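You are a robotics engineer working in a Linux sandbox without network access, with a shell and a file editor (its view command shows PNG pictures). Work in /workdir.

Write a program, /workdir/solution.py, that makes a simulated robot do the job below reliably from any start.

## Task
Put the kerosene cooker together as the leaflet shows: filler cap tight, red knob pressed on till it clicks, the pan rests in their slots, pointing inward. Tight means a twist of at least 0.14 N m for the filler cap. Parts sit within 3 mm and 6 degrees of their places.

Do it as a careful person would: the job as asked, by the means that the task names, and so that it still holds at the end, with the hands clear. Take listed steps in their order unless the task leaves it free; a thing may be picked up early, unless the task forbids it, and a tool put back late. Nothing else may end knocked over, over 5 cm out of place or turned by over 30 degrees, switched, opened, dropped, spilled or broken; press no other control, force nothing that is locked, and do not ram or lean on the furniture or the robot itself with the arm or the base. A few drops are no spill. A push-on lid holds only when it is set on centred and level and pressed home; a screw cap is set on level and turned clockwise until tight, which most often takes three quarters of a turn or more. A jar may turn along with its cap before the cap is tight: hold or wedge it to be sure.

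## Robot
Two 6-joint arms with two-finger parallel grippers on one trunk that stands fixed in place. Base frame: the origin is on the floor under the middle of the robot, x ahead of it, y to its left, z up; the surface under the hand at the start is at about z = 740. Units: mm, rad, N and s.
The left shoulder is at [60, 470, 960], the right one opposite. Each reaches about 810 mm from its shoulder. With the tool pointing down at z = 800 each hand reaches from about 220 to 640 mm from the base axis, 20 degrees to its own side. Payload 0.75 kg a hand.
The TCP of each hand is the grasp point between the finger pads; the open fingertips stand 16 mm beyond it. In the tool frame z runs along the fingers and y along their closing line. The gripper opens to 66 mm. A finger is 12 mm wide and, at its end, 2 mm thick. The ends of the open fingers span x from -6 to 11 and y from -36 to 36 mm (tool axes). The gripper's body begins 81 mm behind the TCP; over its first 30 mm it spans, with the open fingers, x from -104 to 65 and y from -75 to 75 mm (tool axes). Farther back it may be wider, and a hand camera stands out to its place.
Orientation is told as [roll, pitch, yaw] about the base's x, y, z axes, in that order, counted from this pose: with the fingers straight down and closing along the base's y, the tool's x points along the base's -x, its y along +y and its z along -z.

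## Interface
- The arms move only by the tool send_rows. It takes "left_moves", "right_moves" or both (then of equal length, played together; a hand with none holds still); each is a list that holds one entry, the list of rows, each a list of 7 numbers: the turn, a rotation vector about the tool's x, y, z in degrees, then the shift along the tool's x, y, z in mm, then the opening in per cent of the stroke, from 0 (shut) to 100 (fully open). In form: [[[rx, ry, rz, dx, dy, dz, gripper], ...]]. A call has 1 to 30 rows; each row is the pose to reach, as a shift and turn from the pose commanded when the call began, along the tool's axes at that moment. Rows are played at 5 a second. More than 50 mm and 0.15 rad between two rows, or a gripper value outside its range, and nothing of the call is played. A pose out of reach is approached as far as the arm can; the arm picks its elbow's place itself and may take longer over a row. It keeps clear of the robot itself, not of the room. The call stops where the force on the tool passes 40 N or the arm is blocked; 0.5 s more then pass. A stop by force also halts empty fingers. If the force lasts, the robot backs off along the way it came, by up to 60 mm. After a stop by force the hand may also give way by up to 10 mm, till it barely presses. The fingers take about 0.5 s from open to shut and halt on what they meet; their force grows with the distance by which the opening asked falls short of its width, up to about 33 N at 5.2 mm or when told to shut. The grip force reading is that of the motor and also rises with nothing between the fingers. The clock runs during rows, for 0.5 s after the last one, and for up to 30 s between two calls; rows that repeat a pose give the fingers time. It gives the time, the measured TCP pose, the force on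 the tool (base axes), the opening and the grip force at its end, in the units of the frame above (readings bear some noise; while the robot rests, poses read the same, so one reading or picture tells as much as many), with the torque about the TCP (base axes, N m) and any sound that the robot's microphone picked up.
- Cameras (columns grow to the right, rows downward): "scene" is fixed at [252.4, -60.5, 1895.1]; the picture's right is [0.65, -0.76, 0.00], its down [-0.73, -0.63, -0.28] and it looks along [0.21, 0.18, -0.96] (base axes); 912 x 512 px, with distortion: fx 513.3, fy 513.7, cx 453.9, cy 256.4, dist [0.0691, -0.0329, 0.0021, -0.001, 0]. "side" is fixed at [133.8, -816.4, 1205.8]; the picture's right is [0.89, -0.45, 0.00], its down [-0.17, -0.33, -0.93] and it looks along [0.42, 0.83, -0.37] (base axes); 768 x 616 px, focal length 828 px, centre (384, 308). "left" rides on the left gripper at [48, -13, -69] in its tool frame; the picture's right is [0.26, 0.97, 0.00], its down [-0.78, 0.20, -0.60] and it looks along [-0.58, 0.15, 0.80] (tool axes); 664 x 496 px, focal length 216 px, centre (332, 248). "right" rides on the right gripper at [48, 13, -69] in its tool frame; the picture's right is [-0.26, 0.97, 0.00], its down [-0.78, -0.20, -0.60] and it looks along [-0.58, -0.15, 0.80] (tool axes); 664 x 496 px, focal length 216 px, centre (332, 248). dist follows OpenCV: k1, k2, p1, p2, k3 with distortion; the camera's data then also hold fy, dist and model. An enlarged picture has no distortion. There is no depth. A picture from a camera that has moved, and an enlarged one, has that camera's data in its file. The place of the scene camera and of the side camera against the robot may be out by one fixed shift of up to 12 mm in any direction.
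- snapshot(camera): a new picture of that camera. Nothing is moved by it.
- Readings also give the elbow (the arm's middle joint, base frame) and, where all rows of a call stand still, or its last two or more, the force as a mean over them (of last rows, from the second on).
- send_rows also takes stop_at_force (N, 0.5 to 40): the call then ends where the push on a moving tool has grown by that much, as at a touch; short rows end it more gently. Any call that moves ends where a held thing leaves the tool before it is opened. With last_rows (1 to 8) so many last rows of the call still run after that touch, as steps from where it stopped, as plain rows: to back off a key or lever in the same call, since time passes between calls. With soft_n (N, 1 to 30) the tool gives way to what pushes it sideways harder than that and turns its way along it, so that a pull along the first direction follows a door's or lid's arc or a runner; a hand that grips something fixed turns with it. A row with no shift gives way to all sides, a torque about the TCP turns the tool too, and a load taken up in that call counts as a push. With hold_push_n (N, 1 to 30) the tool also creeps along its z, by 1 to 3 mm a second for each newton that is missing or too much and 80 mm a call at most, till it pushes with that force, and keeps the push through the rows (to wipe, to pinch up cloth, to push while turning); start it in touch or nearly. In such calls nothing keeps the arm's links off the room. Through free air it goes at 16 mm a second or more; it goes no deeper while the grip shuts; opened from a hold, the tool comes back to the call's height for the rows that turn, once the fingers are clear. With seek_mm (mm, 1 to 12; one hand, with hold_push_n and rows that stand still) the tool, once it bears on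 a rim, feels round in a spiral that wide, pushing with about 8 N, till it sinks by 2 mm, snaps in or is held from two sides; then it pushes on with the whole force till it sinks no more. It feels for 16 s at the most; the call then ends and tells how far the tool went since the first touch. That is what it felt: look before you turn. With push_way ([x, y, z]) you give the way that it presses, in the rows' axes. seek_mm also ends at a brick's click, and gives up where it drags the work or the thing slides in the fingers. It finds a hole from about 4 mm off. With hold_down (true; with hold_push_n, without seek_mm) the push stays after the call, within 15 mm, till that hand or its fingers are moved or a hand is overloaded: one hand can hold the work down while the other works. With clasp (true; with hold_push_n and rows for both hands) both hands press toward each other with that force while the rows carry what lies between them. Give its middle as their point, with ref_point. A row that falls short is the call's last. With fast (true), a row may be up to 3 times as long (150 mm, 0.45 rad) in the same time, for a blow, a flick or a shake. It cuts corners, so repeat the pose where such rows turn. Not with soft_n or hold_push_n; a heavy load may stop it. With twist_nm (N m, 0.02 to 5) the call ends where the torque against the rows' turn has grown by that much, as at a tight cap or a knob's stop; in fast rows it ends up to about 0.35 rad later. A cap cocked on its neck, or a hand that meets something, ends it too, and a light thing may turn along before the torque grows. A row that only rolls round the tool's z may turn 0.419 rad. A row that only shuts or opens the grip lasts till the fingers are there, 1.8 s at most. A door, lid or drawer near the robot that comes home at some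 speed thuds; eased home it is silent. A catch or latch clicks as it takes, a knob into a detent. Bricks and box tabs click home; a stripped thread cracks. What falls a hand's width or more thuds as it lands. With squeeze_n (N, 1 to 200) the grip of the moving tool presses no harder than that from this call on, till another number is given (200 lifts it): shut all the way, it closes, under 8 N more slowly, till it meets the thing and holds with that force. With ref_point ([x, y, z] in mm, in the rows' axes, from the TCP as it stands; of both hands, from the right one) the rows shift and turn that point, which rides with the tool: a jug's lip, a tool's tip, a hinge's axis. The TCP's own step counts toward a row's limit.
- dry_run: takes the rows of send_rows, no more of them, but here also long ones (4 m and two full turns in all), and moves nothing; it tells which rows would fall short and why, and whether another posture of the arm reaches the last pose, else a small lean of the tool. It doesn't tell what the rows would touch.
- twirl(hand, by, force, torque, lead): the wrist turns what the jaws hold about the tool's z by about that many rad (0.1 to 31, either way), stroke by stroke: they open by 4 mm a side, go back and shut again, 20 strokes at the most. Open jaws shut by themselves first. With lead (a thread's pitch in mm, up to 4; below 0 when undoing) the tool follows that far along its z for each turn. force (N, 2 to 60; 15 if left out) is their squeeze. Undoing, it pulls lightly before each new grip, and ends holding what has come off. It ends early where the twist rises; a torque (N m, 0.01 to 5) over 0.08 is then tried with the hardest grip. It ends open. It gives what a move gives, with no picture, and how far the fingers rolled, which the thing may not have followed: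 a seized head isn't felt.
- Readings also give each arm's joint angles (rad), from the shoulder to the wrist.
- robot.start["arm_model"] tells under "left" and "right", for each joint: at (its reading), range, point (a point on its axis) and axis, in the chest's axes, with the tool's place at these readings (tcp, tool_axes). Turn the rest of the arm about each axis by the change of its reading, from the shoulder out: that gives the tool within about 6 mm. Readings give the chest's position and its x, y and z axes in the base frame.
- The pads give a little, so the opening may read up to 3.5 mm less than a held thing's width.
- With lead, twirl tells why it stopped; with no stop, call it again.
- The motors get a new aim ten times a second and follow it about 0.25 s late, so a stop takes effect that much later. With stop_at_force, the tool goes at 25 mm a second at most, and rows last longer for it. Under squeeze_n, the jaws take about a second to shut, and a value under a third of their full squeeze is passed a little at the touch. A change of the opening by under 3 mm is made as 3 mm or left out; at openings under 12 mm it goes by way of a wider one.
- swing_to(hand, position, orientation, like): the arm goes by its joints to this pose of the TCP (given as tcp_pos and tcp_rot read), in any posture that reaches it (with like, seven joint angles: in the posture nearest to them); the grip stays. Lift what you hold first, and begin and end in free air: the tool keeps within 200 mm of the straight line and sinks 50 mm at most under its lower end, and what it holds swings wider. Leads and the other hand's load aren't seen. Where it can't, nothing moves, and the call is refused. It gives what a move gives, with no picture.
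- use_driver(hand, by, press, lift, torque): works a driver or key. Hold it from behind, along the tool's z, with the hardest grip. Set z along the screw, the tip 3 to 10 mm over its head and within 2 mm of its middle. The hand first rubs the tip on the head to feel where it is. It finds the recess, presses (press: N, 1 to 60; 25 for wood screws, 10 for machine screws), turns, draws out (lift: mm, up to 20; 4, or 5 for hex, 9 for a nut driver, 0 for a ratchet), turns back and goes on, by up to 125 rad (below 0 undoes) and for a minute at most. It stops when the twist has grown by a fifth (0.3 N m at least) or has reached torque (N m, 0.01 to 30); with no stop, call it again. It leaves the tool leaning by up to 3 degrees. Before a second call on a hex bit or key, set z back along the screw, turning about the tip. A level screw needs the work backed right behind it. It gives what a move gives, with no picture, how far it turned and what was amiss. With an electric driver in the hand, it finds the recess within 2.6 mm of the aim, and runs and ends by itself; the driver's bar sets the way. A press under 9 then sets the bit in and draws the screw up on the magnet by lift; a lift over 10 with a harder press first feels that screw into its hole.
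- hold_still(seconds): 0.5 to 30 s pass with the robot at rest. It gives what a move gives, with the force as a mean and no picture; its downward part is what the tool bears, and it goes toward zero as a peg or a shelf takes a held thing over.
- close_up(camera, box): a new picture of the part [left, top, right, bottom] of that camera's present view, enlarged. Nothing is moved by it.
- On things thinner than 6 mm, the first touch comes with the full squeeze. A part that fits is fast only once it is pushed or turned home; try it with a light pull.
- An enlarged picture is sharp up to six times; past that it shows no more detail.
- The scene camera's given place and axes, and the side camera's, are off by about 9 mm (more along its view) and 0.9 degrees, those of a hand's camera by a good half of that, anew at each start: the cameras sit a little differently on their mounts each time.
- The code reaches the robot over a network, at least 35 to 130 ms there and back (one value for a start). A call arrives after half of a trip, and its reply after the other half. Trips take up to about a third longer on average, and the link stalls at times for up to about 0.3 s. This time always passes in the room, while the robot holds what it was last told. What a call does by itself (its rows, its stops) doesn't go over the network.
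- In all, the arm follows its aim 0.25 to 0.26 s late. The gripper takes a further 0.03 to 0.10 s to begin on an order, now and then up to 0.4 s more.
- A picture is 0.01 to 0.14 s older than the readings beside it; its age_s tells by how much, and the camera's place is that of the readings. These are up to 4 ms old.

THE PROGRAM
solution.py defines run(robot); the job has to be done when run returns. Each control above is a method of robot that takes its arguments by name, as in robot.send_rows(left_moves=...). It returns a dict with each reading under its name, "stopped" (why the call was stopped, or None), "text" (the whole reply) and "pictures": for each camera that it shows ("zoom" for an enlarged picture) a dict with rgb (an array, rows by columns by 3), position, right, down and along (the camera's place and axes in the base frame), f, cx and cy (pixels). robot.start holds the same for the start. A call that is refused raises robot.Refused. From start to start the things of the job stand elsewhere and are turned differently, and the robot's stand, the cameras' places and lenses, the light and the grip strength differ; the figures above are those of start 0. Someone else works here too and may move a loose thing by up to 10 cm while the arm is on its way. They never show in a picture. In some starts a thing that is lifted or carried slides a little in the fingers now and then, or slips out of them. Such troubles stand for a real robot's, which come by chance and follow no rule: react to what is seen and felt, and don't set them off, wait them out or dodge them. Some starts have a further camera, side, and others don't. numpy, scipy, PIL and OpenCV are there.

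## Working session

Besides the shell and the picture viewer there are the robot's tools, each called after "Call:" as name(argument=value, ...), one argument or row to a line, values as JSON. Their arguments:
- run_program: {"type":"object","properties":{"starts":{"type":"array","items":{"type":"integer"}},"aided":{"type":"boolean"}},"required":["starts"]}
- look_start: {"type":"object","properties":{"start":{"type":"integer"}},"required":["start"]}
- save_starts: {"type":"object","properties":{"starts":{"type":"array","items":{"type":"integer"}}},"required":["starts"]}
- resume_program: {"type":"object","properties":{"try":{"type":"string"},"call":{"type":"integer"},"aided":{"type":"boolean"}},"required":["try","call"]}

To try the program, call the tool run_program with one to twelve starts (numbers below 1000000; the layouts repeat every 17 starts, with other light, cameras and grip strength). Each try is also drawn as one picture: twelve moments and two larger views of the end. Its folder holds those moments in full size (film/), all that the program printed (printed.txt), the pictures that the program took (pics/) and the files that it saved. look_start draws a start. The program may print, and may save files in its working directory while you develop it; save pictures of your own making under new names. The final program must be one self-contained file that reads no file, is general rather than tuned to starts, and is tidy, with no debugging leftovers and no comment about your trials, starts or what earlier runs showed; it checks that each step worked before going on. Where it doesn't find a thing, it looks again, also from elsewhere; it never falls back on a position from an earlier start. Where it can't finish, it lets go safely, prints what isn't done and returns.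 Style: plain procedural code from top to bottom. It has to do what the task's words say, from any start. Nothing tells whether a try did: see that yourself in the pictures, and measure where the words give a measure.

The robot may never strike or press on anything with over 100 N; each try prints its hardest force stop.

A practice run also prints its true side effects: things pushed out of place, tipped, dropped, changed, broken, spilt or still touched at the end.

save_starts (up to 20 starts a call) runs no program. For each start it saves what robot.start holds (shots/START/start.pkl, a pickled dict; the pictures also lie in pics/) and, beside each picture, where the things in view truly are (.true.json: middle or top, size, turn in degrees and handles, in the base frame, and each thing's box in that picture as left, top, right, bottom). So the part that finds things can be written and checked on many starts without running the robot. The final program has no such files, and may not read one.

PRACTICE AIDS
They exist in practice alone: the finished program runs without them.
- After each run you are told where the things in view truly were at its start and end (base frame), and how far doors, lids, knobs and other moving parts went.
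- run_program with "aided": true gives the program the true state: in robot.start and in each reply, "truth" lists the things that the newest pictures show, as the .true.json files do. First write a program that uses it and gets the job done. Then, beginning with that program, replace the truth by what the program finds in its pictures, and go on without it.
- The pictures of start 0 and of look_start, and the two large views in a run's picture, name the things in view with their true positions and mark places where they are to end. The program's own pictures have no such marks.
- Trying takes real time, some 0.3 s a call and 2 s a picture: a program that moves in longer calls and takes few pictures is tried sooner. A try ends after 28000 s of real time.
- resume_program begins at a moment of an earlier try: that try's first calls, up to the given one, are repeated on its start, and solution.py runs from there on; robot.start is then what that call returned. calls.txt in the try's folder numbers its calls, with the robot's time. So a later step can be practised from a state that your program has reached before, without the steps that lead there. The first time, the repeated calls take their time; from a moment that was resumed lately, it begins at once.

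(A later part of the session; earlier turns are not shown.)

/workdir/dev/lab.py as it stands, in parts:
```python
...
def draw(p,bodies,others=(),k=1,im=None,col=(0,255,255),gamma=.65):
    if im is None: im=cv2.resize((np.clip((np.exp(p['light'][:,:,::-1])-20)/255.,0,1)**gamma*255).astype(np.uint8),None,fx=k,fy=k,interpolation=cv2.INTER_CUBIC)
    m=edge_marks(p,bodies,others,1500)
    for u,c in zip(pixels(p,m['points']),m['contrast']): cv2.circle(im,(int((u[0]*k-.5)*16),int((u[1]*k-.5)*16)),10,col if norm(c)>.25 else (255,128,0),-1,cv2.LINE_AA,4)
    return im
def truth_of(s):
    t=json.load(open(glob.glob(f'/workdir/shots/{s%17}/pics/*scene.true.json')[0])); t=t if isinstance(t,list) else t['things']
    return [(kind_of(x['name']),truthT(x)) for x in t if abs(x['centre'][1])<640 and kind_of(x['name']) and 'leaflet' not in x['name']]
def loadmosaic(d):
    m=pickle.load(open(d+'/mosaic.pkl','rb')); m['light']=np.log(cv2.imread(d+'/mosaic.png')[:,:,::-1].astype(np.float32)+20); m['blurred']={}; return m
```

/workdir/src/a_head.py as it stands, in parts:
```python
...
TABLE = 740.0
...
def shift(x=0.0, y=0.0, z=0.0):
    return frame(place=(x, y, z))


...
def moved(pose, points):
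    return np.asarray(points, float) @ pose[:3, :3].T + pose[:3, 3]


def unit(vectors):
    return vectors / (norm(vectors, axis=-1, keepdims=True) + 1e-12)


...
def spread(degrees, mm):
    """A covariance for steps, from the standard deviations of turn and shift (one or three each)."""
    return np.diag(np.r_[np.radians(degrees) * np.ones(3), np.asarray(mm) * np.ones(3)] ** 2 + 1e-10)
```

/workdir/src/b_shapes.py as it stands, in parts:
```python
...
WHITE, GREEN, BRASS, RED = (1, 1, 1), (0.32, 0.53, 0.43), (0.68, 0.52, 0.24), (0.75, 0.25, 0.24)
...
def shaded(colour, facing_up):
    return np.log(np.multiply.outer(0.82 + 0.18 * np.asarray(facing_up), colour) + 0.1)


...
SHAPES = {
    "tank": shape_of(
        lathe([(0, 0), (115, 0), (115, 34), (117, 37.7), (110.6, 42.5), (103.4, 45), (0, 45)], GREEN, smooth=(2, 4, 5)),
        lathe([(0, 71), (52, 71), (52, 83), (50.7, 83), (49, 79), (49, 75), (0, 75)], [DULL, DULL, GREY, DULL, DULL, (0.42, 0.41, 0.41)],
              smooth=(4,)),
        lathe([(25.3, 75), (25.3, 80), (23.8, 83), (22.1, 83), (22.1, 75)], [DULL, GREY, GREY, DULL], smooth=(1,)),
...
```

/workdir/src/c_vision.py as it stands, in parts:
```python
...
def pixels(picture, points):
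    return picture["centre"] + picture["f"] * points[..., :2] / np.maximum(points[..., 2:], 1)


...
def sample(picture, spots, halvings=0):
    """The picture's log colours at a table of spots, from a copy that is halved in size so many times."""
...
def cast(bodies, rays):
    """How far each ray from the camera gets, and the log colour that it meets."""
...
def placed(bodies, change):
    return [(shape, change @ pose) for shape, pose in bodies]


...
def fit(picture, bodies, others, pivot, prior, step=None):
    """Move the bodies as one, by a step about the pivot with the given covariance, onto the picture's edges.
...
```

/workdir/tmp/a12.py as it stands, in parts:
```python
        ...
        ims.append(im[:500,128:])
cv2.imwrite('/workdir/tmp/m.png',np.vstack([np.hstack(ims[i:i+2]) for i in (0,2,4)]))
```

```bash
cd /workdir && cat src/d_arm.py src/e_map.py dev/lab.py dev/logger.py dev/x1.py dev/build.sh tmp/b1.py
```

```text
# ---------------------------------------------------------------- arms
# Joints: waist, shoulder, elbow, forearm roll, wrist pitch, wrist roll; all zero is the arm stretched along x.

AXES = np.eye(3)[[2, 1, 1, 0, 1, 0]]
FLANGE = spin(np.pi / 2, (0, 1, 0))
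LOWEST, HIGHEST = np.array([-2.4, -2.6, 0.47, -1.4, 0.35, -2.85]), np.array([2.4, -0.22, 2.55, 1.4, 2.1, 2.85])
SLACK = np.array([0.005, 0.009, 0.004, 0.002, 0.003, 0.002])
FIXED_ERRORS = np.r_[0.015, 0.03, 0.04, 0.03, 0.04, 0.04, 0.02, 0.04, 0.04, [0.01] * 3, [1.5] * 3, 0.004, 0.004, 0.015, 15, 15, 3]
LOCAL_ERRORS = np.r_[[0.006] * 3, [1.5] * 3]


class Trouble(Exception):
    """A step did not go as planned."""


def new_arm(start, hand):
    model = start["arm_model"][hand]
    shoulder, elbow, wrist = np.array(model["point"])[[1, 3, 5]]
    arm = {"hand": hand, "shoulder": shoulder + start["chest position"],
           "links": norm([elbow - shoulder, wrist - elbow, model["tcp"] - wrist], axis=1),
           "opening": 66.0, "sag": np.zeros(6), "holds": None,
           "errors": np.zeros(27), "doubt": np.diag(np.r_[FIXED_ERRORS, LOCAL_ERRORS] ** 2), "looked from": np.zeros(6)}
    take_reading(arm, start)
    arm["aim"] = arm["read"]
    arm["mount"], arm["mount doubt"] = inv(picture_of(start["pictures"][hand])["pose"]) @ arm["read"], spread(0.5, 5)
    return arm


def take_reading(arm, reply):
    hand = arm["hand"]
    turn = Rotation.from_euler("xyz", reply[hand + "_tcp_rot"]).as_matrix() @ np.diag([-1, 1, -1])
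    arm["read"], arm["width"] = frame(turn, reply[hand + "_tcp_pos"]), reply[hand + "_grip_width"]
    arm["joints"], arm["reply"] = joints_for(arm, arm["read"]), reply


def chain(arm, joints):
    """The frames of the six joints, and last the tool's pose."""
    frames, pose = [], shift(*arm["shoulder"])
    for turn, length in zip(rotation(AXES * np.reshape(joints, (6, 1))), (0, 0, *arm["links"][:2], 0, 0)):
        pose = pose @ frame(turn, (length, 0, 0))
        frames.append(pose)
    return np.array(frames + [pose @ shift(arm["links"][2]) @ FLANGE])


def joints_for(arm, poses):
    """The joints for a pose or a stack of poses; out of reach the elbow comes out straight."""
    upper, fore, hand = arm["links"]
    x, y, z = np.moveaxis(poses[..., :3, 3] - hand * poses[..., :3, 2] - arm["shoulder"], -1, 0)
    span = np.sqrt(x * x + y * y + z * z)
    elbow = np.arccos(np.clip((span ** 2 - upper ** 2 - fore ** 2) / (2 * upper * fore), -1, 1))
    waist = np.arctan2(y, x)
    shoulder = -np.arcsin(z / span) - np.arctan2(fore * np.sin(elbow), upper + fore * np.cos(elbow))
    forearm = Rotation.from_euler("ZY", np.stack([waist, shoulder + elbow], -1).reshape(-1, 2)).as_matrix()
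    rest = forearm.reshape(poses[..., :3, :3].shape).swapaxes(-1, -2) @ poses[..., :3, :3] @ FLANGE[:3, :3].T
    return np.stack([waist, shoulder, elbow, np.arctan2(rest[..., 1, 0], -rest[..., 2, 0]),
                     np.arccos(np.clip(rest[..., 0, 0], -1, 1)), np.arctan2(rest[..., 0, 1], rest[..., 0, 2])], -1)


def true_joints(arm, poses):
    return joints_for(arm, shift(*-arm["errors"][18:21]) @ poses)


def reachable(arm, poses, spare=0.0):
    joints = true_joints(arm, poses)
    return ((joints > LOWEST + spare) & (joints < HIGHEST - spare)).all(-1)


def error_basis(arm, joints):
    """How the arm's unknown errors move the tool, as a step along the tool's axes.

    They are the joints' zeros, their give under gravity, the tool's mount, the map's place, and a local remainder.
    """
    frames = chain(arm, joints)
    tool = frames[6]
    axes = np.einsum("ijk,ik->ij", frames[:6, :3, :3], AXES)
    by_joint = np.c_[axes, np.cross(axes, tool[:3, 3] - frames[:6, :3, 3])].T
    levers = np.cross(axes, moved(tool, (0, 0, -130)) - frames[:6, :3, 3])[:, 2] / 400
    by_map = np.eye(6)
    by_map[3:, :3] = np.cross(np.eye(3), tool[:3, 3] - (450, 0, TABLE)).T
    to_tool = np.kron(np.eye(2), tool[:3, :3].T)
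    return np.c_[to_tool @ np.c_[by_joint, (by_joint * levers)[:, [1, 2, 4]]], np.eye(6), to_tool @ by_map, to_tool]


def kept_errors(arm, joints):
    """The share of each error that carries over from the last look to these joints."""
    apart = norm((joints - arm["looked from"]) * (1, 1, 1, 1, 1, 0.5))
    return np.r_[np.ones(21), np.full(6, np.exp(-apart))]


def error_at(arm, joints):
    return pose_of(error_basis(arm, joints) @ (arm["errors"] * kept_errors(arm, joints)))


def tool_pose(arm):
    """Where the tool truly is."""
    return arm["read"] @ error_at(arm, arm["joints"])


def reading_for(arm, pose):
    """The joints as they read when the tool truly is at this pose."""
    joints = true_joints(arm, pose)
    for _ in range(3):
        joints = joints_for(arm, pose @ inv(error_at(arm, np.clip(joints, LOWEST - 0.1, HIGHEST + 0.1))))
    return joints


def send(job, arm, aims, **options):
    """Play these aims, with the arm's opening; gives why the robot stopped, or None."""
    hand = arm["hand"]
    for first in range(0, len(aims), 30):
        steps = [step_of(inv(arm["aim"]) @ aim) for aim in aims[first:first + 30]]
        rows = [[*np.degrees(step[:3]), *step[3:], arm["opening"] / 0.66] for step in steps]
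        reply = job["robot"].send_rows(**{hand + "_moves": [np.clip(rows, -1e4, [1e4] * 6 + [100]).tolist()]}, **options)
        take_reading(arm, reply)
        stopped = reply["stopped"] or next((key for key in reply if "out of reach" in key), None)
        arm["aim"] = arm["read"] if stopped else aims[first + len(steps) - 1]
        if stopped:
            return stopped
    return None


def between(first, last, mm, angle=0.1):
    """Poses on the straight way from the first to the last, at most so far apart; the first is left out."""
    step = step_of(inv(first) @ last)
    count = int(max(norm(step[3:]) / mm, norm(step[:3]) / angle)) + 1
    return list(first @ pose_of(np.outer(np.arange(1, count + 1) / count, step)))


def drive(job, arm, course, **options):
    """Take the arm through these joint readings, leading each joint by its sag and by its friction's slack."""
    aims, before = [arm["aim"]], arm["joints"]
    for joints in course:
        reach = norm(chain(arm, joints)[4, :2, 3] - arm["shoulder"][:2])
        lead = arm["sag"] + np.clip((joints - before) / 0.002, -1, 1) * SLACK
        lead += np.array([0, -0.012, -0.012, 0, 0, 0]) * max(reach - 350, 0) / 220
        aims += between(aims[-1], chain(arm, np.maximum(joints + lead, [-4, -4, 0.32, -4, -4, -4]))[6], 45, 0.14)
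        before = joints
    stopped = send(job, arm, aims[1:], **options)
    if stopped:
        raise Trouble(f"the {arm['hand']} arm stopped: {stopped}")


def glide(job, arm, goal, mm=20, **options):
    """Move the tool straight to a true pose."""
    drive(job, arm, [reading_for(arm, pose) for pose in between(tool_pose(arm), goal, mm)], **options)


def miss_of(arm, goal, point):
    """How far a point that rides with the tool is from where the goal puts it (base axes), and the angle that is left."""
    pose = tool_pose(arm)
    return moved(goal, point) - moved(pose, point), norm(step_of(inv(pose) @ goal)[:3])


def settle(job, arm, goal, mm=1.5, point=(0, 0, 0), tries=8):
    """Move to a true pose in free air, and correct till the point is that near sideways."""
    for attempt in range(tries):
        miss, angle = miss_of(arm, goal, point)
        if norm(miss * (1, 1, 0.5)) < mm * (1 + attempt / tries) and angle < 0.012 * (1 + mm):
            break
        glide(job, arm, goal)
        arm["sag"] = np.clip(arm["sag"] + 0.5 * (reading_for(arm, goal) - arm["joints"]), -0.05, 0.05)


def set_opening(job, arm, mm, **options):
    arm["opening"] = float(np.clip(mm, 0, 66))
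    return send(job, arm, [arm["aim"]], **options)


# ---------------------------------------------------------------- the map
# A thing has a name, a kind and a pose. A mounted one has a seat on the tank, a held one a grip in the tool.

PARTS = ("cap", "knob", "narrow sleeve", "spreader", "wide sleeve", "drum", "ring", "rest 1", "rest 2", "rest 3")
FOOTPRINTS = {"tank": 115, "ring": 94, "drum": 48, "wide sleeve": 29, "narrow sleeve": 20, "spreader": 21, "cap": 17,
              "knob": 11, "rest": 10}
REGION = np.array([(200, -650), (820, -650), (820, 650), (200, 650)])


def new_thing(name):
    return {"name": name, "kind": name.rstrip(" 123"), "pose": None, "seat": None, "grip": None, "doubt": 2.0}


def standing(job, but=()):
    """The things that are on the map and in no hand."""
    return [thing for thing in job["things"].values()
            if thing["pose"] is not None and thing["grip"] is None and not any(thing is other for other in but)]


def with_mounted(job, thing):
    if thing["kind"] != "tank" and thing["seat"] is None:
        return [thing]
    return [other for other in standing(job) if other["kind"] == "tank" or other["seat"] is not None]


def bodies_of(things, view):
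    return [(SHAPES[thing["kind"]], view @ thing["pose"]) for thing in things]


def scene_picture(job):
    """The table as the scene camera sees it, put together from close-ups."""
    whole = job["robot"].start["pictures"]["scene"]
    size, view = np.array(whole["rgb"].shape[1::-1]), picture_of(whole)
    grid = np.stack(np.meshgrid(np.linspace(*REGION[[0, 1], 0], 20), np.linspace(*REGION[[1, 2], 1], 40), TABLE), -1)
    spots = pixels(view, moved(inv(view["pose"]), grid.reshape(-1, 3)))
    low, high = np.maximum(spots.min(0), 0), np.minimum(spots.max(0), size)
    counts = np.ceil((high - low) / (size / 3 - 8)).astype(int)
    canvas = np.zeros((*(3 * (high - low)[::-1]).astype(int), 3), np.uint8)
    centre = 3 * (view["centre"] - low)
    for cell in np.ndindex(*counts):
        corner = np.clip(low + cell * (size / 3 - 8), 0, size - size / 3)
        if ((spots > corner) & (spots < corner + size / 3)).all(1).any():
            tile = job["robot"].close_up(camera="scene", box=[int(v) for v in (*corner, *(corner + size / 3))])["pictures"]["zoom"]
            scale = 3 * view["f"] / tile["f"]
            offset = centre - 0.5 - scale * (np.array([tile["cx"], tile["cy"]]) - 0.5)
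            cv2.warpAffine(tile["rgb"], np.c_[np.eye(2) * scale, offset], canvas.shape[1::-1], canvas, cv2.INTER_LINEAR,
                           cv2.BORDER_TRANSPARENT)
    return picture_of(dict(whole, rgb=canvas, f=3 * view["f"], cx=centre[0], cy=centre[1]))


def busy_places(picture, view, height):
    """Places on the table, 4 mm apart, above which the picture shows something other than the bare top."""
    grid = np.stack(np.meshgrid(np.arange(*REGION[[0, 1], 0], 4.0), np.arange(*REGION[[1, 2], 1], 4.0)), -1)
    light, raised = [sample(picture, pixels(picture, moved(view, np.dstack([grid, np.full(grid.shape[:2], TABLE + z)]))), 2)
                     for z in (0, height)]
    white = np.percentile(light[60:-60, 15:-30].reshape(-1, 3), 70, axis=0)
    _, labels, stats, _ = cv2.connectedComponentsWithStats((norm(light - white, axis=2) < 0.35).astype(np.uint8))
    top = cv2.convexHull(cv2.findNonZero((labels == 1 + stats[1:, 4].argmax()).astype(np.uint8)))
    top = cv2.fillConvexPoly(np.zeros(labels.shape, np.uint8), top, 1)
    busy = cv2.dilate((norm(raised - white, axis=2) > 0.45).astype(np.uint8), np.ones((3, 3)))
    return grid[(top & busy) > 0]


def candidates(picture, view, shape, stances, places, others):
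    """The best few poses for a shape, tried at every place in every stance, as they are worth refining."""
    found, cells = [], np.unique(places // 160, axis=0, return_inverse=True)[1].ravel()
    for cell in np.unique(cells):
        here = places[cells == cell]
        middle = here.mean(0)
        changes = np.tile(np.eye(4), (len(here), 1, 1))
        changes[:, :3, 3] = (here - middle) @ view[:3, :2].T
        for stance in stances:
            marks = edge_marks(picture, [(shape, view @ on_table(*middle) @ stance)], [], 50)
            if len(marks["points"]) > 10:
                rates = rate_poses(picture, marks, changes, 2)
                found += [(rates[i], on_table(*here[i]) @ stance) for i in np.argsort(-rates)[:3]]
    best = []
    for _, pose in sorted(found, key=lambda item: -item[0]):
        if len(best) < 6 and all(norm(step_of(inv(other) @ pose) * (25, 25, 25, 1, 1, 1)) > 15 for other in best):
            best.append(pose)
    return best


def fit_on_table(picture, view, things, others, degrees, mm):
    """Fit things that stand together to the picture, by a shift and turn on the table."""
    pivot = view @ on_table(*things[0]["pose"][:2, 3])
    result = fit(picture, bodies_of(things, view), others, pivot, spread((0, 0, degrees), (mm, mm, 0)))
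    return result, inv(view) @ result["change"] @ view


def find(job, picture, view, thing):
    """Search the whole table for a thing, among the places that no other thing takes up; gives whether it was found."""
    kind, shape = thing["kind"], SHAPES[thing["kind"]]
    group = with_mounted(job, thing) if thing["pose"] is not None else [thing]
    known = standing(job, but=group)
    places = busy_places(picture, view, {"tank": 80, "ring": 0}.get(kind, shape["middle"][2]))
    if kind == "ring":
        places = np.unique((places[:, None] + [(70, 0), (-70, 0)]).reshape(-1, 2) // 4 * 4, axis=0)
    for other in known:
        places = places[norm(places - other["pose"][:2, 3], axis=1) > FOOTPRINTS[other["kind"]] + FOOTPRINTS[kind] - 5]
    turns = {"tank": 1, "ring": 1, "rest": 24}.get(kind, 1)
    stances = [spin(2 * np.pi * i / turns) @ shift(-shape["middle"][0] * (kind == "rest")) for i in range(turns)]
    others, tried = bodies_of(known, view), []
    for pose in candidates(picture, view, shape, stances, places, others)[:2 if kind in ("tank", "ring") else 6]:
        if kind in ("tank", "ring"):
            pose = best_turn(picture, view, shape, pose, others)
        trial = [dict(other, pose=pose @ other["seat"]) if other["seat"] is not None else dict(other, pose=pose) for other in group]
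        result, change = fit_on_table(picture, view, trial, others, 6 * (kind in ("tank", "ring", "rest")), 3)
        tried.append((result["score"], change @ pose))
    print(thing["name"], [round(t[0], 2) for t in tried])  # DEBUG
    score, pose = max(tried, key=lambda item: item[0], default=(0, None))
    if score > 0.45:
        put(job, thing, pose)
    return score > 0.45


def best_turn(picture, view, shape, pose, others):
    """The turn about its own axis at which a shape with a round outline fits best."""
    pose = inv(view) @ fit(picture, [(shape, view @ pose)], others, view @ pose, spread(0, (4, 4, 0)))["change"] @ view @ pose
    turned = [pose @ spin(angle) for angle in np.radians(np.arange(0, 360, 4))]
    rates = [rate_poses(picture, edge_marks(picture, [(shape, view @ each)], [], 300), np.eye(4)[None], 1)[0] for each in turned]
    return turned[int(np.argmax(rates))]


def put(job, thing, pose, doubt=2.0):
    """Enter a thing's pose in the map; what is mounted on the tank goes with it."""
    thing["pose"], thing["doubt"] = pose, doubt
    for other in job["things"].values():
        if thing["kind"] == "tank" and other["seat"] is not None:
            other["pose"] = pose @ other["seat"]


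def level_scene_camera(job, picture):
    """Correct the scene camera's height and tilt, so that the tank stands upright on the table."""
    tank = job["things"]["tank"]
    body = job["scene"] @ tank["pose"]
    result = fit(picture, [(SHAPES["tank"], body)], [], body, spread(1, (3, 3, 10)))
    job["scene"] = result["change"] @ job["scene"]


import sys,glob,json,pickle,time,os
SRC='/workdir/src/'
for _f in sorted(glob.glob(SRC+'[a-y]_*.py')): exec(compile(open(_f).read(),_f,'exec'),globals())
np.set_printoptions(suppress=True,precision=2,linewidth=200)
def loadpic(f):
    c=json.load(open(f[:-4]+'.json')); c['rgb']=cv2.imread(f)[:,:,::-1].copy(); p=picture_of(c); p['rgb']=c['rgb']; p['file']=f; return p
def loadrun(d):
    log=pickle.load(open(d+'/log.pkl','rb')); fs=sorted(f for f in glob.glob(d+'/pics/*.png') if not f.split('/')[-1].startswith('000')); k=0
    for e in log:
        for cam in e['pics']:
            e['file']=fs[k]; k+=1
    return log
def readT(r,h): return frame(Rotation.from_euler('xyz',r[h+'_tcp_rot']).as_matrix()@np.diag([-1.,1,-1]),r[h+'_tcp_pos'])
KINDS=[('tank','tank'),('cap','cap'),('knob','knob'),('narrow','narrow sleeve'),('spreader','spreader'),('wide','wide sleeve'),('drum','drum'),('ring','ring'),('rest','rest')]
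def kind_of(name):
    for a,b in KINDS:
        if a in name: return b
def truthT(t):
    T=on_table(t['centre'][0],t['centre'][1],np.radians(t['yaw']))
    return T@shift(-14.5) if 'tank' in t['name'] else T
def draw(p,bodies,others=(),k=1,im=None,col=(0,255,255),gamma=.65):
    if im is None: im=cv2.resize((np.clip((np.exp(p['light'][:,:,::-1])-20)/255.,0,1)**gamma*255).astype(np.uint8),None,fx=k,fy=k,interpolation=cv2.INTER_CUBIC)
    m=edge_marks(p,bodies,others,1500)
    for u,c in zip(pixels(p,m['points']),m['contrast']): cv2.circle(im,(int((u[0]*k-.5)*16),int((u[1]*k-.5)*16)),10,col if norm(c)>.25 else (255,128,0),-1,cv2.LINE_AA,4)
    return im
def truth_of(s):
    t=json.load(open(glob.glob(f'/workdir/shots/{s%17}/pics/*scene.true.json')[0])); t=t if isinstance(t,list) else t['things']
    return [(kind_of(x['name']),truthT(x)) for x in t if abs(x['centre'][1])<640 and kind_of(x['name']) and 'leaflet' not in x['name']]
def loadmosaic(d):
    m=pickle.load(open(d+'/mosaic.pkl','rb')); m['light']=np.log(cv2.imread(d+'/mosaic.png')[:,:,::-1].astype(np.float32)+20); m['blurred']={}; return m
import pickle, time
np.set_printoptions(suppress=True,precision=2,linewidth=200)
class Logged:
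    def __init__(s,robot): s.robot=robot; s.start=robot.start; s.Refused=robot.Refused; s.log=[]; s.r=robot.start; s.truth=robot.start.get('truth'); s.tag=None; s.n=0
    def __getattr__(s,name):
        def call(**k):
            r=getattr(s.robot,name)(**k); s.n+=1
            if 't' in r: s.r=r
            if r.get('truth'): s.truth=r['truth']
            s.log.append(dict(n=s.n,name=name,tag=s.tag,args=k,reply={a:b for a,b in r.items() if a!='pictures'},state={a:b for a,b in s.r.items() if a not in('pictures','arm_model')},pics={c:{a:b for a,b in p.items() if a!='rgb'} for c,p in r['pictures'].items()}))
            return r
        return call
    def save(s): pickle.dump(s.log,open('log.pkl','wb'))
def run(robot):
    robot=Logged(robot)
    job={'robot':robot,'arms':{h:new_arm(robot.start,h) for h in HANDS},'things':{n:new_thing(n) for n in ('tank',)+PARTS}}
    for h,s in zip(HANDS,(1,-1)):
        arm=job['arms'][h]; T=tool_pose(arm); glide(job,arm,shift(z=max(0,1060-T[2,3]))@T)
        goal=shift(300,660*s,1070)@spin(0.67*s)@spin(np.pi,(0,1,0)); q0=arm['joints']; q1=reading_for(arm,goal)
        drive(job,arm,np.linspace(q0,q1,14)[1:]); print(h,miss_of(arm,goal,(0,0,0)))
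    p=scene_picture(job); cv2.imwrite('mosaic.png',(np.exp(p['light'])-20+.5).astype(np.uint8)[:,:,::-1]); pickle.dump({k:p[k] for k in('f','centre','pose')},open('mosaic.pkl','wb'))
    robot.save()
#!/bin/bash
# build.sh tail.py : solution.py = src + dev logging + experiment
cd /workdir; cat src/[a-y]_*.py dev/logger.py "$@" > solution.py; python3 -m py_compile solution.py
exec(open('/workdir/dev/lab.py').read())
import builtins
for s in map(int,sys.argv[1:]):
    p=loadmosaic(f'/workdir/runs/011_start{s}'); t=time.time(); L=[]
    print=lambda *a: L.append(a)
    job={'things':{n:new_thing(n) for n in ('tank',)+PARTS},'scene':inv(p['pose'])}
    for n in ('tank','ring','drum','wide sleeve','narrow sleeve','spreader','cap','knob','rest 1','rest 2','rest 3'):
        ok=find(job,p,job['scene'],job['things'][n])
        if n=='tank' and ok: level_scene_camera(job,p)
    print=builtins.print
    tr=truth_of(s); A=[];B=[];Y=[]
    for th in standing(job):
        c=moved(th['pose'],(0,0,0)); k,T=min([x for x in tr if x[0]==th['kind']],key=lambda x:norm(x[1][:2,3]-c[:2])); A.append(c[:2]); B.append(T[:2,3]); Y.append(np.degrees(wrapped(heading(th['pose'])-heading(T),2*np.pi/3 if k=='ring' else 2*np.pi)) if k in('tank','ring','rest') else 0)
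    M,inl=cv2.estimateAffinePartial2D(np.array(A),np.array(B),ransacReprojThreshold=4); e=norm(np.array(A)@M[:,:2].T+M[:,2]-B,axis=1)
    print(s,'%.1fs'%(time.time()-t),'scale %.4f'%norm(M[:,0]),'off',np.mean(np.array(A)-B,0),'err',e.round(1),'yaw',np.round(Y)[np.array(Y)!=0])
    print('   ',' '.join('%s%s'%(a[:3],sorted(map(float,b))[::-1][:1]+[min(map(float,b),default=0)]) for a,b in L))
    im=draw(p,bodies_of(standing(job),job['scene'])); cv2.imwrite(f'/workdir/tmp/ov{s}.png',im)
```

View /workdir/tmp/ov0.png

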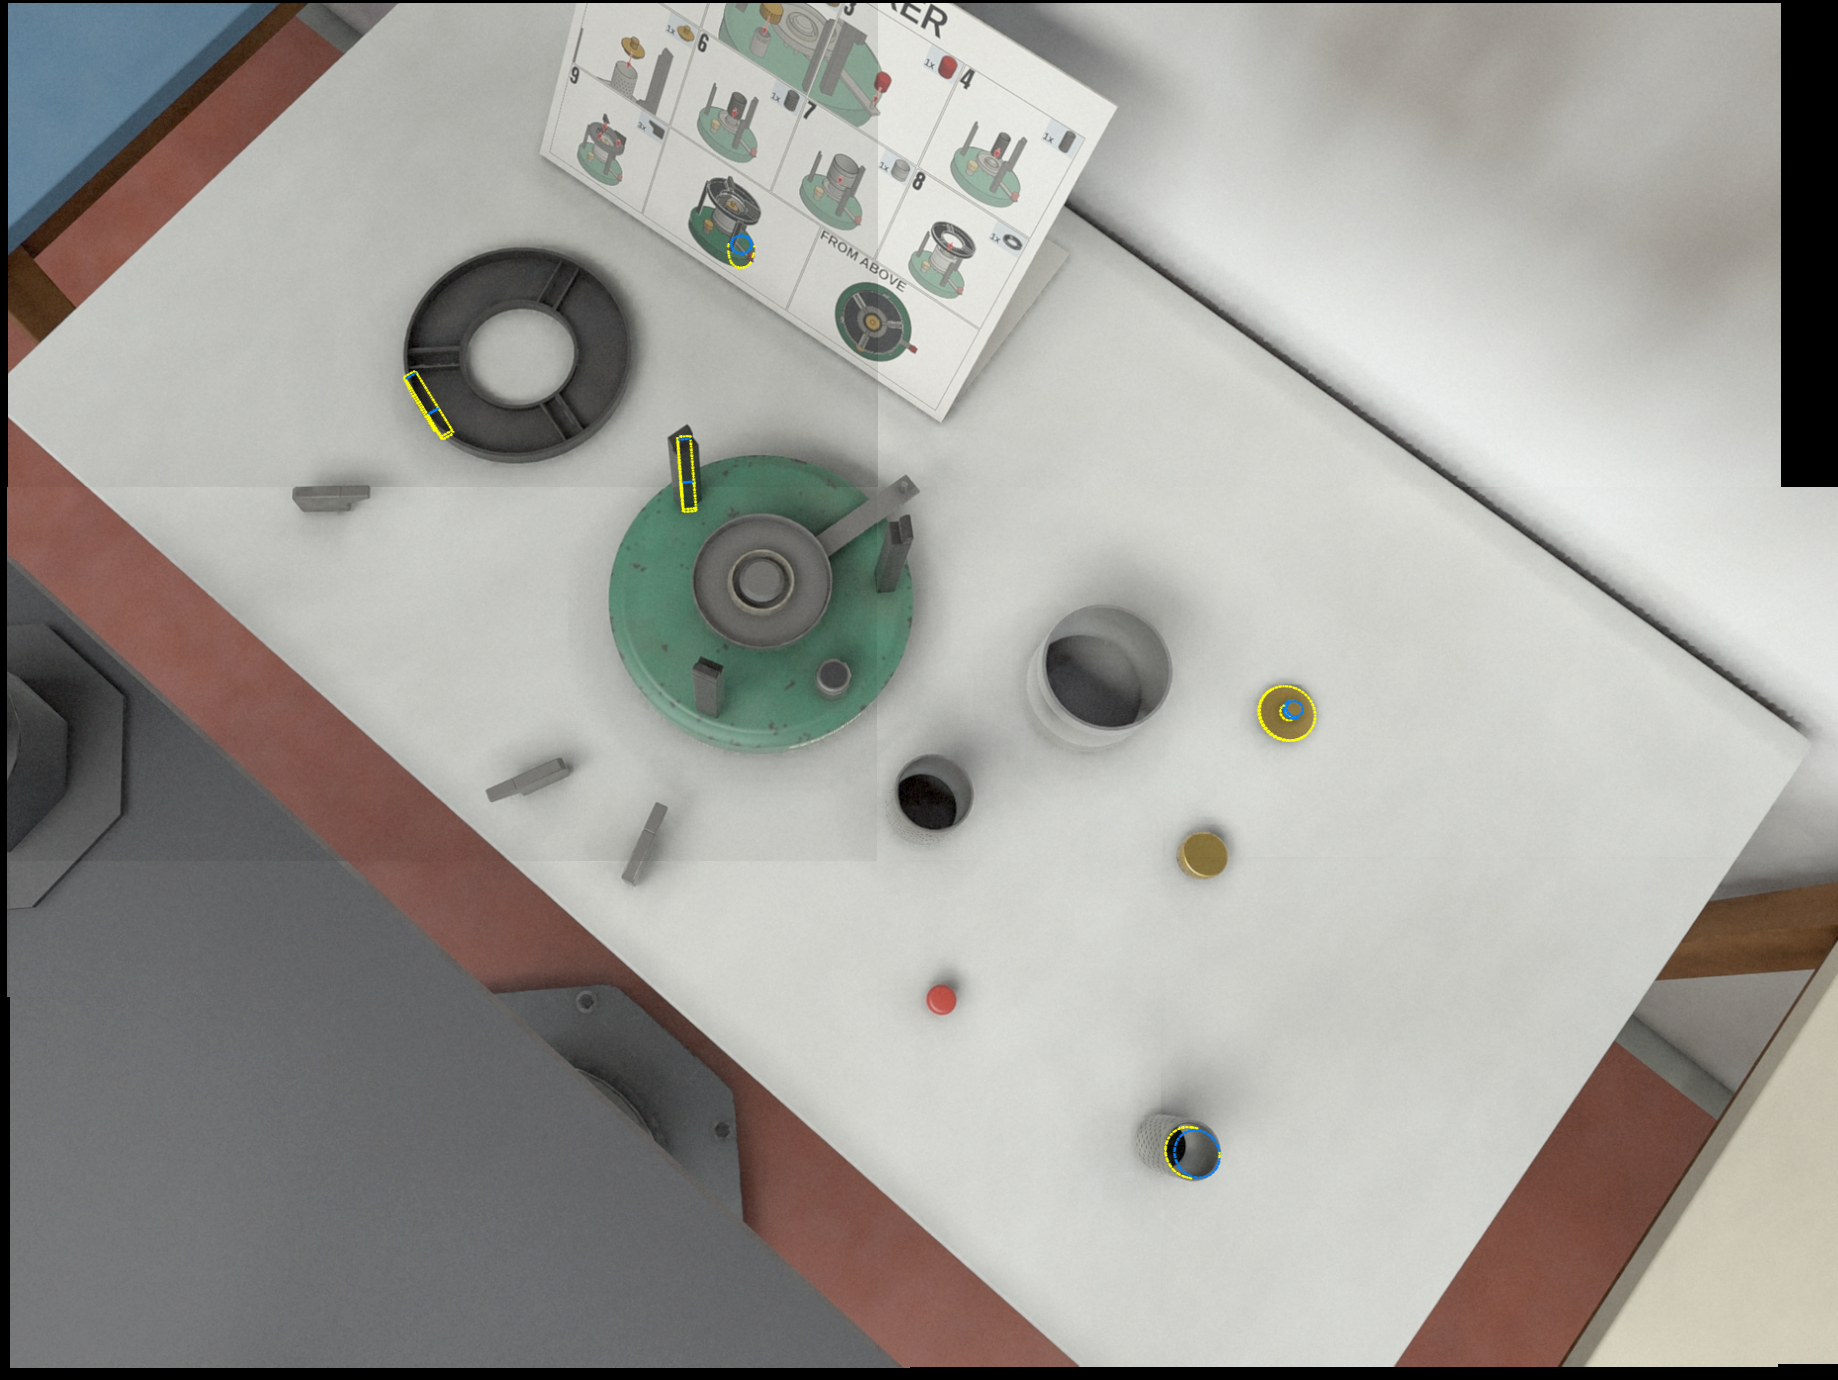

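View /workdir/tmp/ov3.png

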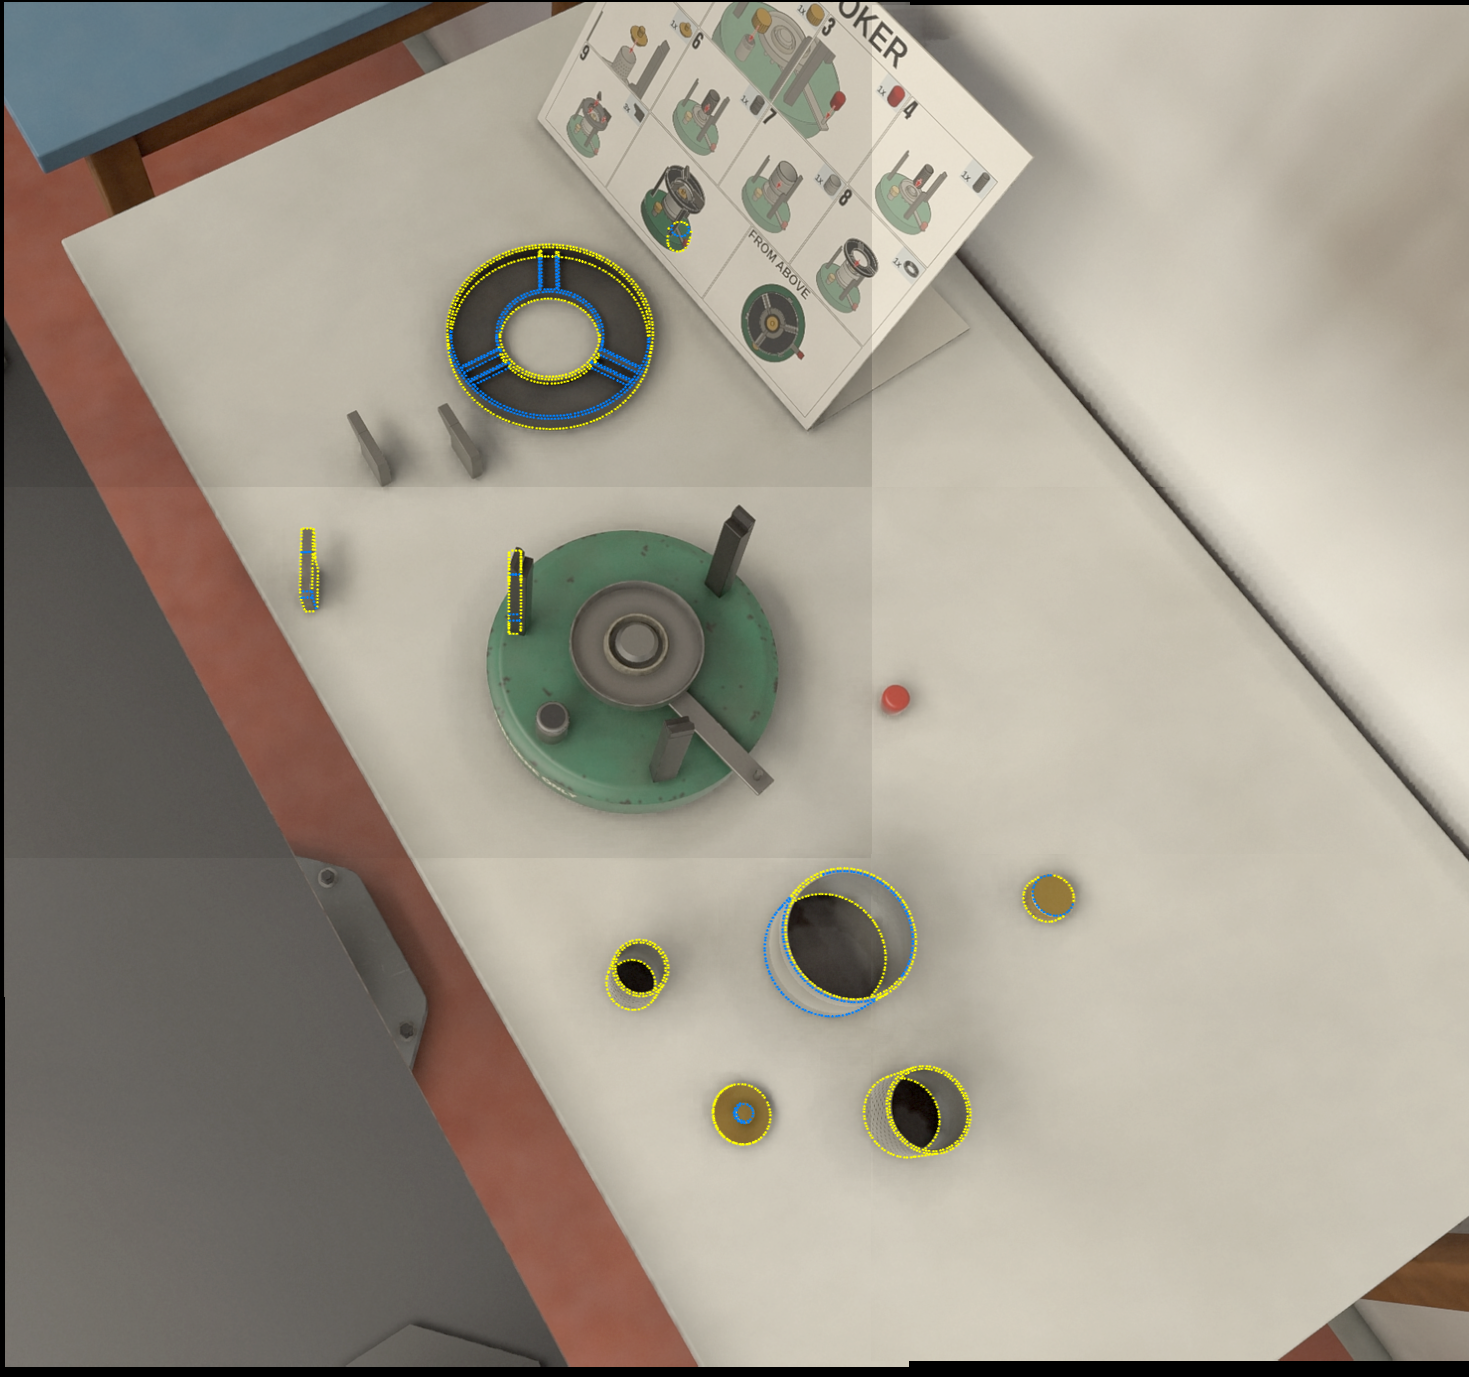

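```bash
cd /workdir && cat >> src/c_vision.py <<'EOF'
def colour_marks(picture, body, others, count):
    """About count points on a body and just round it, with the colours due there beside the table's white."""
    shape, pose = body
    spots = pixels(picture, moved(pose, shape["corners"]))
    low, high = spots.min(0) - 12, spots.max(0) + 12
    pitch = np.sqrt(np.prod(high - low) / count)
    grid = np.stack(np.meshgrid(*[np.arange(a + pitch / 2, b, pitch) for a, b in zip(low, high)]), -1).reshape(-1, 2)
    rays = unit(np.c_[grid - picture["centre"], np.full(len(grid), picture["f"])])
    reach, tints = cast([body], rays)
    keep = (cast(others, rays)[0] >= reach) & ~np.isnan(tints[:, 0])
    inside = np.isfinite(reach)
    points = rays * np.where(inside, reach, norm(pose[:3, 3]))[:, None]
    return {"points": points[keep], "tints": tints[keep] - shaded(WHITE, 1), "inside": inside[keep]}


def rate_colours(picture, marks, changes, halvings):
    """For a stack of changes of pose, how well the picture shows the colours due, from 0 to 1."""
    points = marks["points"] @ changes[:, :3, :3].transpose(0, 2, 1) + changes[:, None, :3, 3]
    off = sample(picture, pixels(picture, points), halvings) - picture["white"] - marks["tints"].astype(np.float32)
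    bright = off.mean(-1)
    match = 1 / (1 + (bright / 0.3) ** 2 + ((off - bright[..., None]) ** 2).sum(-1) / 0.2 ** 2)
    inside = marks["inside"]
    return match @ inside / max(inside.sum(), 1) * np.sqrt(match @ ~inside / max((~inside).sum(), 1))


EOF
cat > tmp/b2.py <<'EOF'
exec(open('/workdir/dev/lab.py').read())
# colour statistics at true poses
import collections
R=collections.defaultdict(list)
for s in range(12):
    p=loadmosaic(f'/workdir/runs/011_start{s}'); view=inv(p['pose']); tr=truth_of(s)
    bodies=[(SHAPES[k],view@T) for k,T in tr]
    piv=view@shift(450,0,TABLE)
    r=fit(p,bodies,[],piv,spread(.7,(20,20,10))); r=fit(p,bodies,[],piv,spread(.7,(20,20,10)),r['step'])
    view=r['change']@view; pickle.dump(view,open(f'/workdir/tmp/view{s}.pkl','wb'))
    grid=np.stack(np.meshgrid(np.arange(260,760,4.),np.arange(-400,400,4.)),-1)
    light=sample(p,pixels(p,moved(view,np.dstack([grid,np.full(grid.shape[:2],TABLE)]))),2)
    p['white']=np.percentile(light.reshape(-1,3),60,axis=0)
    out=[]
    for k,T in tr:
        m=colour_marks(p,(SHAPES[k],view@T),[],600); sc=rate_colours(p,m,np.eye(4)[None],1)[0]; out.append('%s %.2f'%(k[:4],sc))
        obs=sample(p,pixels(p,m['points'])[None],0)[0]-p['white']
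        for t in np.unique(m['tints'].round(2),axis=0):
            sel=(abs(m['tints']-t)<.006).all(1)
            if sel.sum()>15: R[(k,tuple(t))].append(np.median(obs[sel],0))
    print(s,(np.exp(p['white'])-20).round(),r['step'],'%.2f'%r['score'],r['share'].round(2),'\n   ',' '.join(out))
for k in sorted(R):
    v=np.array(R[k])
    if len(v)>4: print(k[0],np.array(k[1]),len(v),v.mean(0),v.std(0))
EOF
python3 tmp/b2.py
```

```text
0 [175. 177. 170.] [ -0.01  -0.01   0.     2.5   -2.3  -18.71] 0.61 [0.62 0.45 0.72 0.46 0.47 0.75 0.54 0.28 0.4  0.4  0.25] 
    tank 0.57 narr 0.47 spre 0.67 wide 0.45 drum 0.63 ring 0.50 rest 0.68 rest 0.74 rest 0.77 cap 0.54 knob 0.51
1 [137. 121. 104.] [ 0.   -0.01 -0.01  3.69  4.34  3.62] 0.61 [0.66 0.44 0.47 0.36 0.49 0.69 0.67 0.57 0.59 0.61 0.31] 
    tank 0.54 narr 0.63 spre 0.49 wide 0.63 drum 0.62 ring 0.62 rest 0.71 rest 0.76 rest 0.74 cap 0.50 knob 0.43
2 [152. 149. 141.] [-0.    0.01 -0.01 -9.17 -4.17 -4.79] 0.59 [0.66 0.41 0.22 0.31 0.3  0.71 0.54 0.72 0.59 0.35 0.3 ] 
    tank 0.71 narr 0.35 spre 0.70 wide 0.54 drum 0.41 ring 0.69 rest 0.74 rest 0.74 rest 0.69 cap 0.62 knob 0.48
3 [156. 149. 131.] [ 0.01  0.    0.   -0.16 19.55  9.94] 0.57 [0.57 0.37 0.59 0.49 0.31 0.75 0.6  0.38 0.56 0.73 0.46] 
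    tank 0.67 narr 0.34 spre 0.74 wide 0.50 drum 0.54 ring 0.64 rest 0.79 rest 0.71 rest 0.62 cap 0.68 knob 0.42
4 [144. 140. 130.] [  0.01   0.01   0.01  -0.25   8.85 -16.82] 0.52 [0.47 0.35 0.77 0.44 0.47 0.7  0.35 0.3  0.25 0.6  0.5 ] 
    tank 0.68 narr 0.53 spre 0.50 wide 0.57 drum 0.62 ring 0.69 rest 0.62 rest 0.65 rest 0.60 cap 0.65 knob 0.47
5 [132. 130. 124.] [ -0.02   0.01   0.01 -18.7  -12.67   2.37] 0.65 [0.7  0.43 0.17 0.49 0.41 0.73 0.74 0.7  0.86 0.28 0.6 ] 
    tank 0.69 narr 0.51 spre 0.68 wide 0.49 drum 0.54 ring 0.67 rest 0.74 rest 0.76 rest 0.73 cap 0.63 knob 0.45
6 [129. 135. 130.] [ -0.02   0.01   0.     2.45 -23.62  -6.89] 0.65 [0.68 0.58 0.54 0.58 0.38 0.74 0.6  0.45 0.68 0.37 0.3 ] 
    tank 0.68 narr 0.63 spre 0.69 wide 0.69 drum 0.50 ring 0.68 rest 0.72 rest 0.73 rest 0.80 cap 0.65 knob 0.47
7 [145. 142. 133.] [ 0.    0.   -0.   10.1   2.81 -8.45] 0.63 [0.66 0.59 0.73 0.44 0.41 0.73 0.72 0.13 0.6  0.56 0.31] 
    tank 0.68 narr 0.68 spre 0.70 wide 0.65 drum 0.60 ring 0.70 rest 0.69 rest 0.67 rest 0.74 cap 0.57 knob 0.50
8 [133. 129. 131.] [  0.     0.01   0.    -3.95  -3.71 -13.38] 0.58 [0.51 0.35 0.82 0.46 0.54 0.74 0.3  0.62 0.74 0.22 0.12] 
    tank 0.63 narr 0.61 spre 0.56 wide 0.69 drum 0.61 ring 0.69 rest 0.67 rest 0.72 rest 0.74 cap 0.54 knob 0.47
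9 [191. 180. 160.] [  0.01   0.01  -0.01 -16.24  16.91  -0.7 ] 0.57 [0.57 0.59 0.42 0.65 0.38 0.62 0.81 0.4  0.57 0.17 0.4 ] 
    tank 0.65 narr 0.71 spre 0.59 wide 0.70 drum 0.46 ring 0.69 rest 0.70 rest 0.62 rest 0.78 cap 0.46 knob 0.47
10 [163. 159. 146.] [ -0.01   0.01   0.    -1.91 -13.92  -2.2 ] 0.60 [0.54 0.52 0.56 0.58 0.55 0.72 0.6  0.57 0.45 0.56 0.19] 
    tank 0.65 narr 0.55 spre 0.59 wide 0.64 drum 0.58 ring 0.71 rest 0.71 rest 0.75 rest 0.76 cap 0.55 knob 0.47
11 [129. 135. 132.] [  0.     0.01   0.   -12.98  -2.9   24.44] 0.60 [0.72 0.25 0.26 0.4  0.38 0.63 0.71 0.78 0.55 0.33 0.1 ] 
    tank 0.57 narr 0.64 spre 0.39 wide 0.64 drum 0.53 ring 0.67 rest 0.79 rest 0.68 rest 0.76 cap 0.51 knob 0.44
cap [-0.51 -0.74 -1.31] 12 [-0.35 -0.51 -0.87] [0.06 0.06 0.09]
cap [-0.4  -0.63 -1.22] 12 [-0.31 -0.44 -0.84] [0.09 0.11 0.17]
cap [-0.34 -0.57 -1.17] 12 [-0.45 -0.67 -1.25] [0.1  0.1  0.09]
cap [0. 0. 0.] 12 [-0.12 -0.12 -0.12] [0.06 0.06 0.06]
drum [-1.48 -1.48 -1.48] 12 [-1.3  -1.31 -1.27] [0.12 0.12 0.11]
drum [-0.74 -0.75 -0.77] 12 [-0.75 -0.74 -0.73] [0.18 0.18 0.18]
drum [-0.57 -0.59 -0.61] 11 [-0.39 -0.4  -0.37] [0.15 0.16 0.14]
drum [0. 0. 0.] 12 [-0.14 -0.14 -0.13] [0.02 0.02 0.02]
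knob [-0.45 -1.3  -1.32] 9 [-0.38 -0.83 -0.84] [0.13 0.11 0.11]
knob [-0.41 -1.27 -1.3 ] 11 [-0.26 -1.02 -1.06] [0.13 0.09 0.09]
knob [-0.3  -1.18 -1.21] 12 [-0.17 -0.93 -0.97] [0.06 0.08 0.08]
knob [-0.26 -1.15 -1.17] 12 [-0.13 -1.06 -1.13] [0.05 0.06 0.08]
knob [0. 0. 0.] 12 [-0.12 -0.13 -0.13] [0.09 0.09 0.09]
narrow sleeve [-1.48 -1.48 -1.48] 5 [-2.   -2.02 -1.99] [0.07 0.06 0.07]
narrow sleeve [-1.28 -1.28 -1.28] 12 [-1.07 -1.06 -1.05] [0.15 0.15 0.15]
narrow sleeve [-0.74 -0.75 -0.77] 12 [-0.52 -0.52 -0.54] [0.11 0.11 0.11]
narrow sleeve [-0.57 -0.59 -0.61] 11 [-0.55 -0.57 -0.56] [0.06 0.06 0.06]
narrow sleeve [0. 0. 0.] 12 [-0.08 -0.08 -0.08] [0.03 0.03 0.03]
rest [-0.74 -0.75 -0.77] 33 [-0.52 -0.53 -0.54] [0.13 0.14 0.13]
rest [-0.57 -0.59 -0.61] 36 [-0.61 -0.63 -0.64] [0.08 0.08 0.08]
rest [0. 0. 0.] 36 [-0.1 -0.1 -0.1] [0.05 0.05 0.05]
ring [-1.6 -1.6 -1.6] 11 [-1.49 -1.52 -1.49] [0.12 0.12 0.12]
ring [-1.28 -1.28 -1.28] 11 [-0.85 -0.85 -0.85] [0.16 0.16 0.16]
ring [-1.15 -1.15 -1.15] 12 [-1.14 -1.16 -1.13] [0.08 0.08 0.08]
ring [0. 0. 0.] 12 [-0.1 -0.1 -0.1] [0.05 0.05 0.05]
spreader [-0.51 -0.74 -1.31] 5 [-0.5  -0.7  -1.31] [0.06 0.06 0.08]
spreader [-0.35 -0.57 -1.18] 12 [-0.43 -0.64 -1.22] [0.14 0.13 0.11]
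spreader [-0.34 -0.57 -1.17] 12 [-0.43 -0.64 -1.22] [0.14 0.14 0.12]
spreader [0. 0. 0.] 12 [-0.08 -0.08 -0.08] [0.05 0.06 0.06]
tank [-1.28 -1.28 -1.28] 12 [-1.19 -1.1  -1.15] [0.08 0.05 0.06]
tank [-0.99 -0.59 -0.76] 12 [-0.88 -0.54 -0.68] [0.06 0.05 0.05]
tank [-0.97 -0.57 -0.74] 12 [-0.96 -0.57 -0.72] [0.05 0.04 0.04]
tank [-0.96 -0.56 -0.73] 12 [-1.06 -0.69 -0.84] [0.04 0.02 0.03]
tank [-0.75 -0.77 -0.77] 12 [-0.72 -0.74 -0.74] [0.14 0.14 0.14]
tank [-0.57 -0.59 -0.61] 12 [-0.62 -0.64 -0.64] [0.11 0.11 0.11]
tank [0. 0. 0.] 12 [-0.09 -0.09 -0.09] [0.03 0.03 0.03]
wide sleeve [-1.48 -1.48 -1.48] 10 [-1.76 -1.8  -1.76] [0.09 0.11 0.12]
wide sleeve [-1.04 -1.04 -1.04] 12 [-0.98 -0.97 -0.96] [0.09 0.09 0.09]
wide sleeve [-0.74 -0.75 -0.77] 12 [-0.54 -0.55 -0.56] [0.13 0.13 0.13]
wide sleeve [-0.57 -0.59 -0.61] 12 [-0.52 -0.53 -0.53] [0.1  0.1  0.11]
wide sleeve [0. 0. 0.] 12 [-0.15 -0.15 -0.15] [0.05 0.05 0.05]
```

```bash
cd /workdir && cat > tmp/b3.py <<'EOF'
exec(open('/workdir/dev/lab.py').read())
rows=[]
for s in (4,8,11):
    p=loadmosaic(f'/workdir/runs/011_start{s}'); view=pickle.load(open(f'/workdir/tmp/view{s}.pkl','rb')); tr=truth_of(s)
    row=[]
    for k,T in tr:
        if k in('tank','ring','drum'): continue
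        b=(SHAPES[k],view@T); c=pixels(p,moved(b[1],SHAPES[k]['middle'])).astype(int)-55
        q=dict(p,light=p['light'][c[1]:c[1]+110,c[0]:c[0]+110].copy(),centre=p['centre']-c,blurred={})
        r=fit(q,[b],[],b[1],spread((0,0,4),(3,3,0)))
        im=draw(q,placed([b],r['change']),k=2); cv2.putText(im,'%.2f %s'%(r['score'],r['step'][3:5].round(1)),(2,14),0,.5,(0,0,255)); row.append(im)
    rows.append(np.hstack(row))
cv2.imwrite('/workdir/tmp/m.png',np.vstack(rows))
EOF
python3 tmp/b3.py
```

```text
(no output)
```

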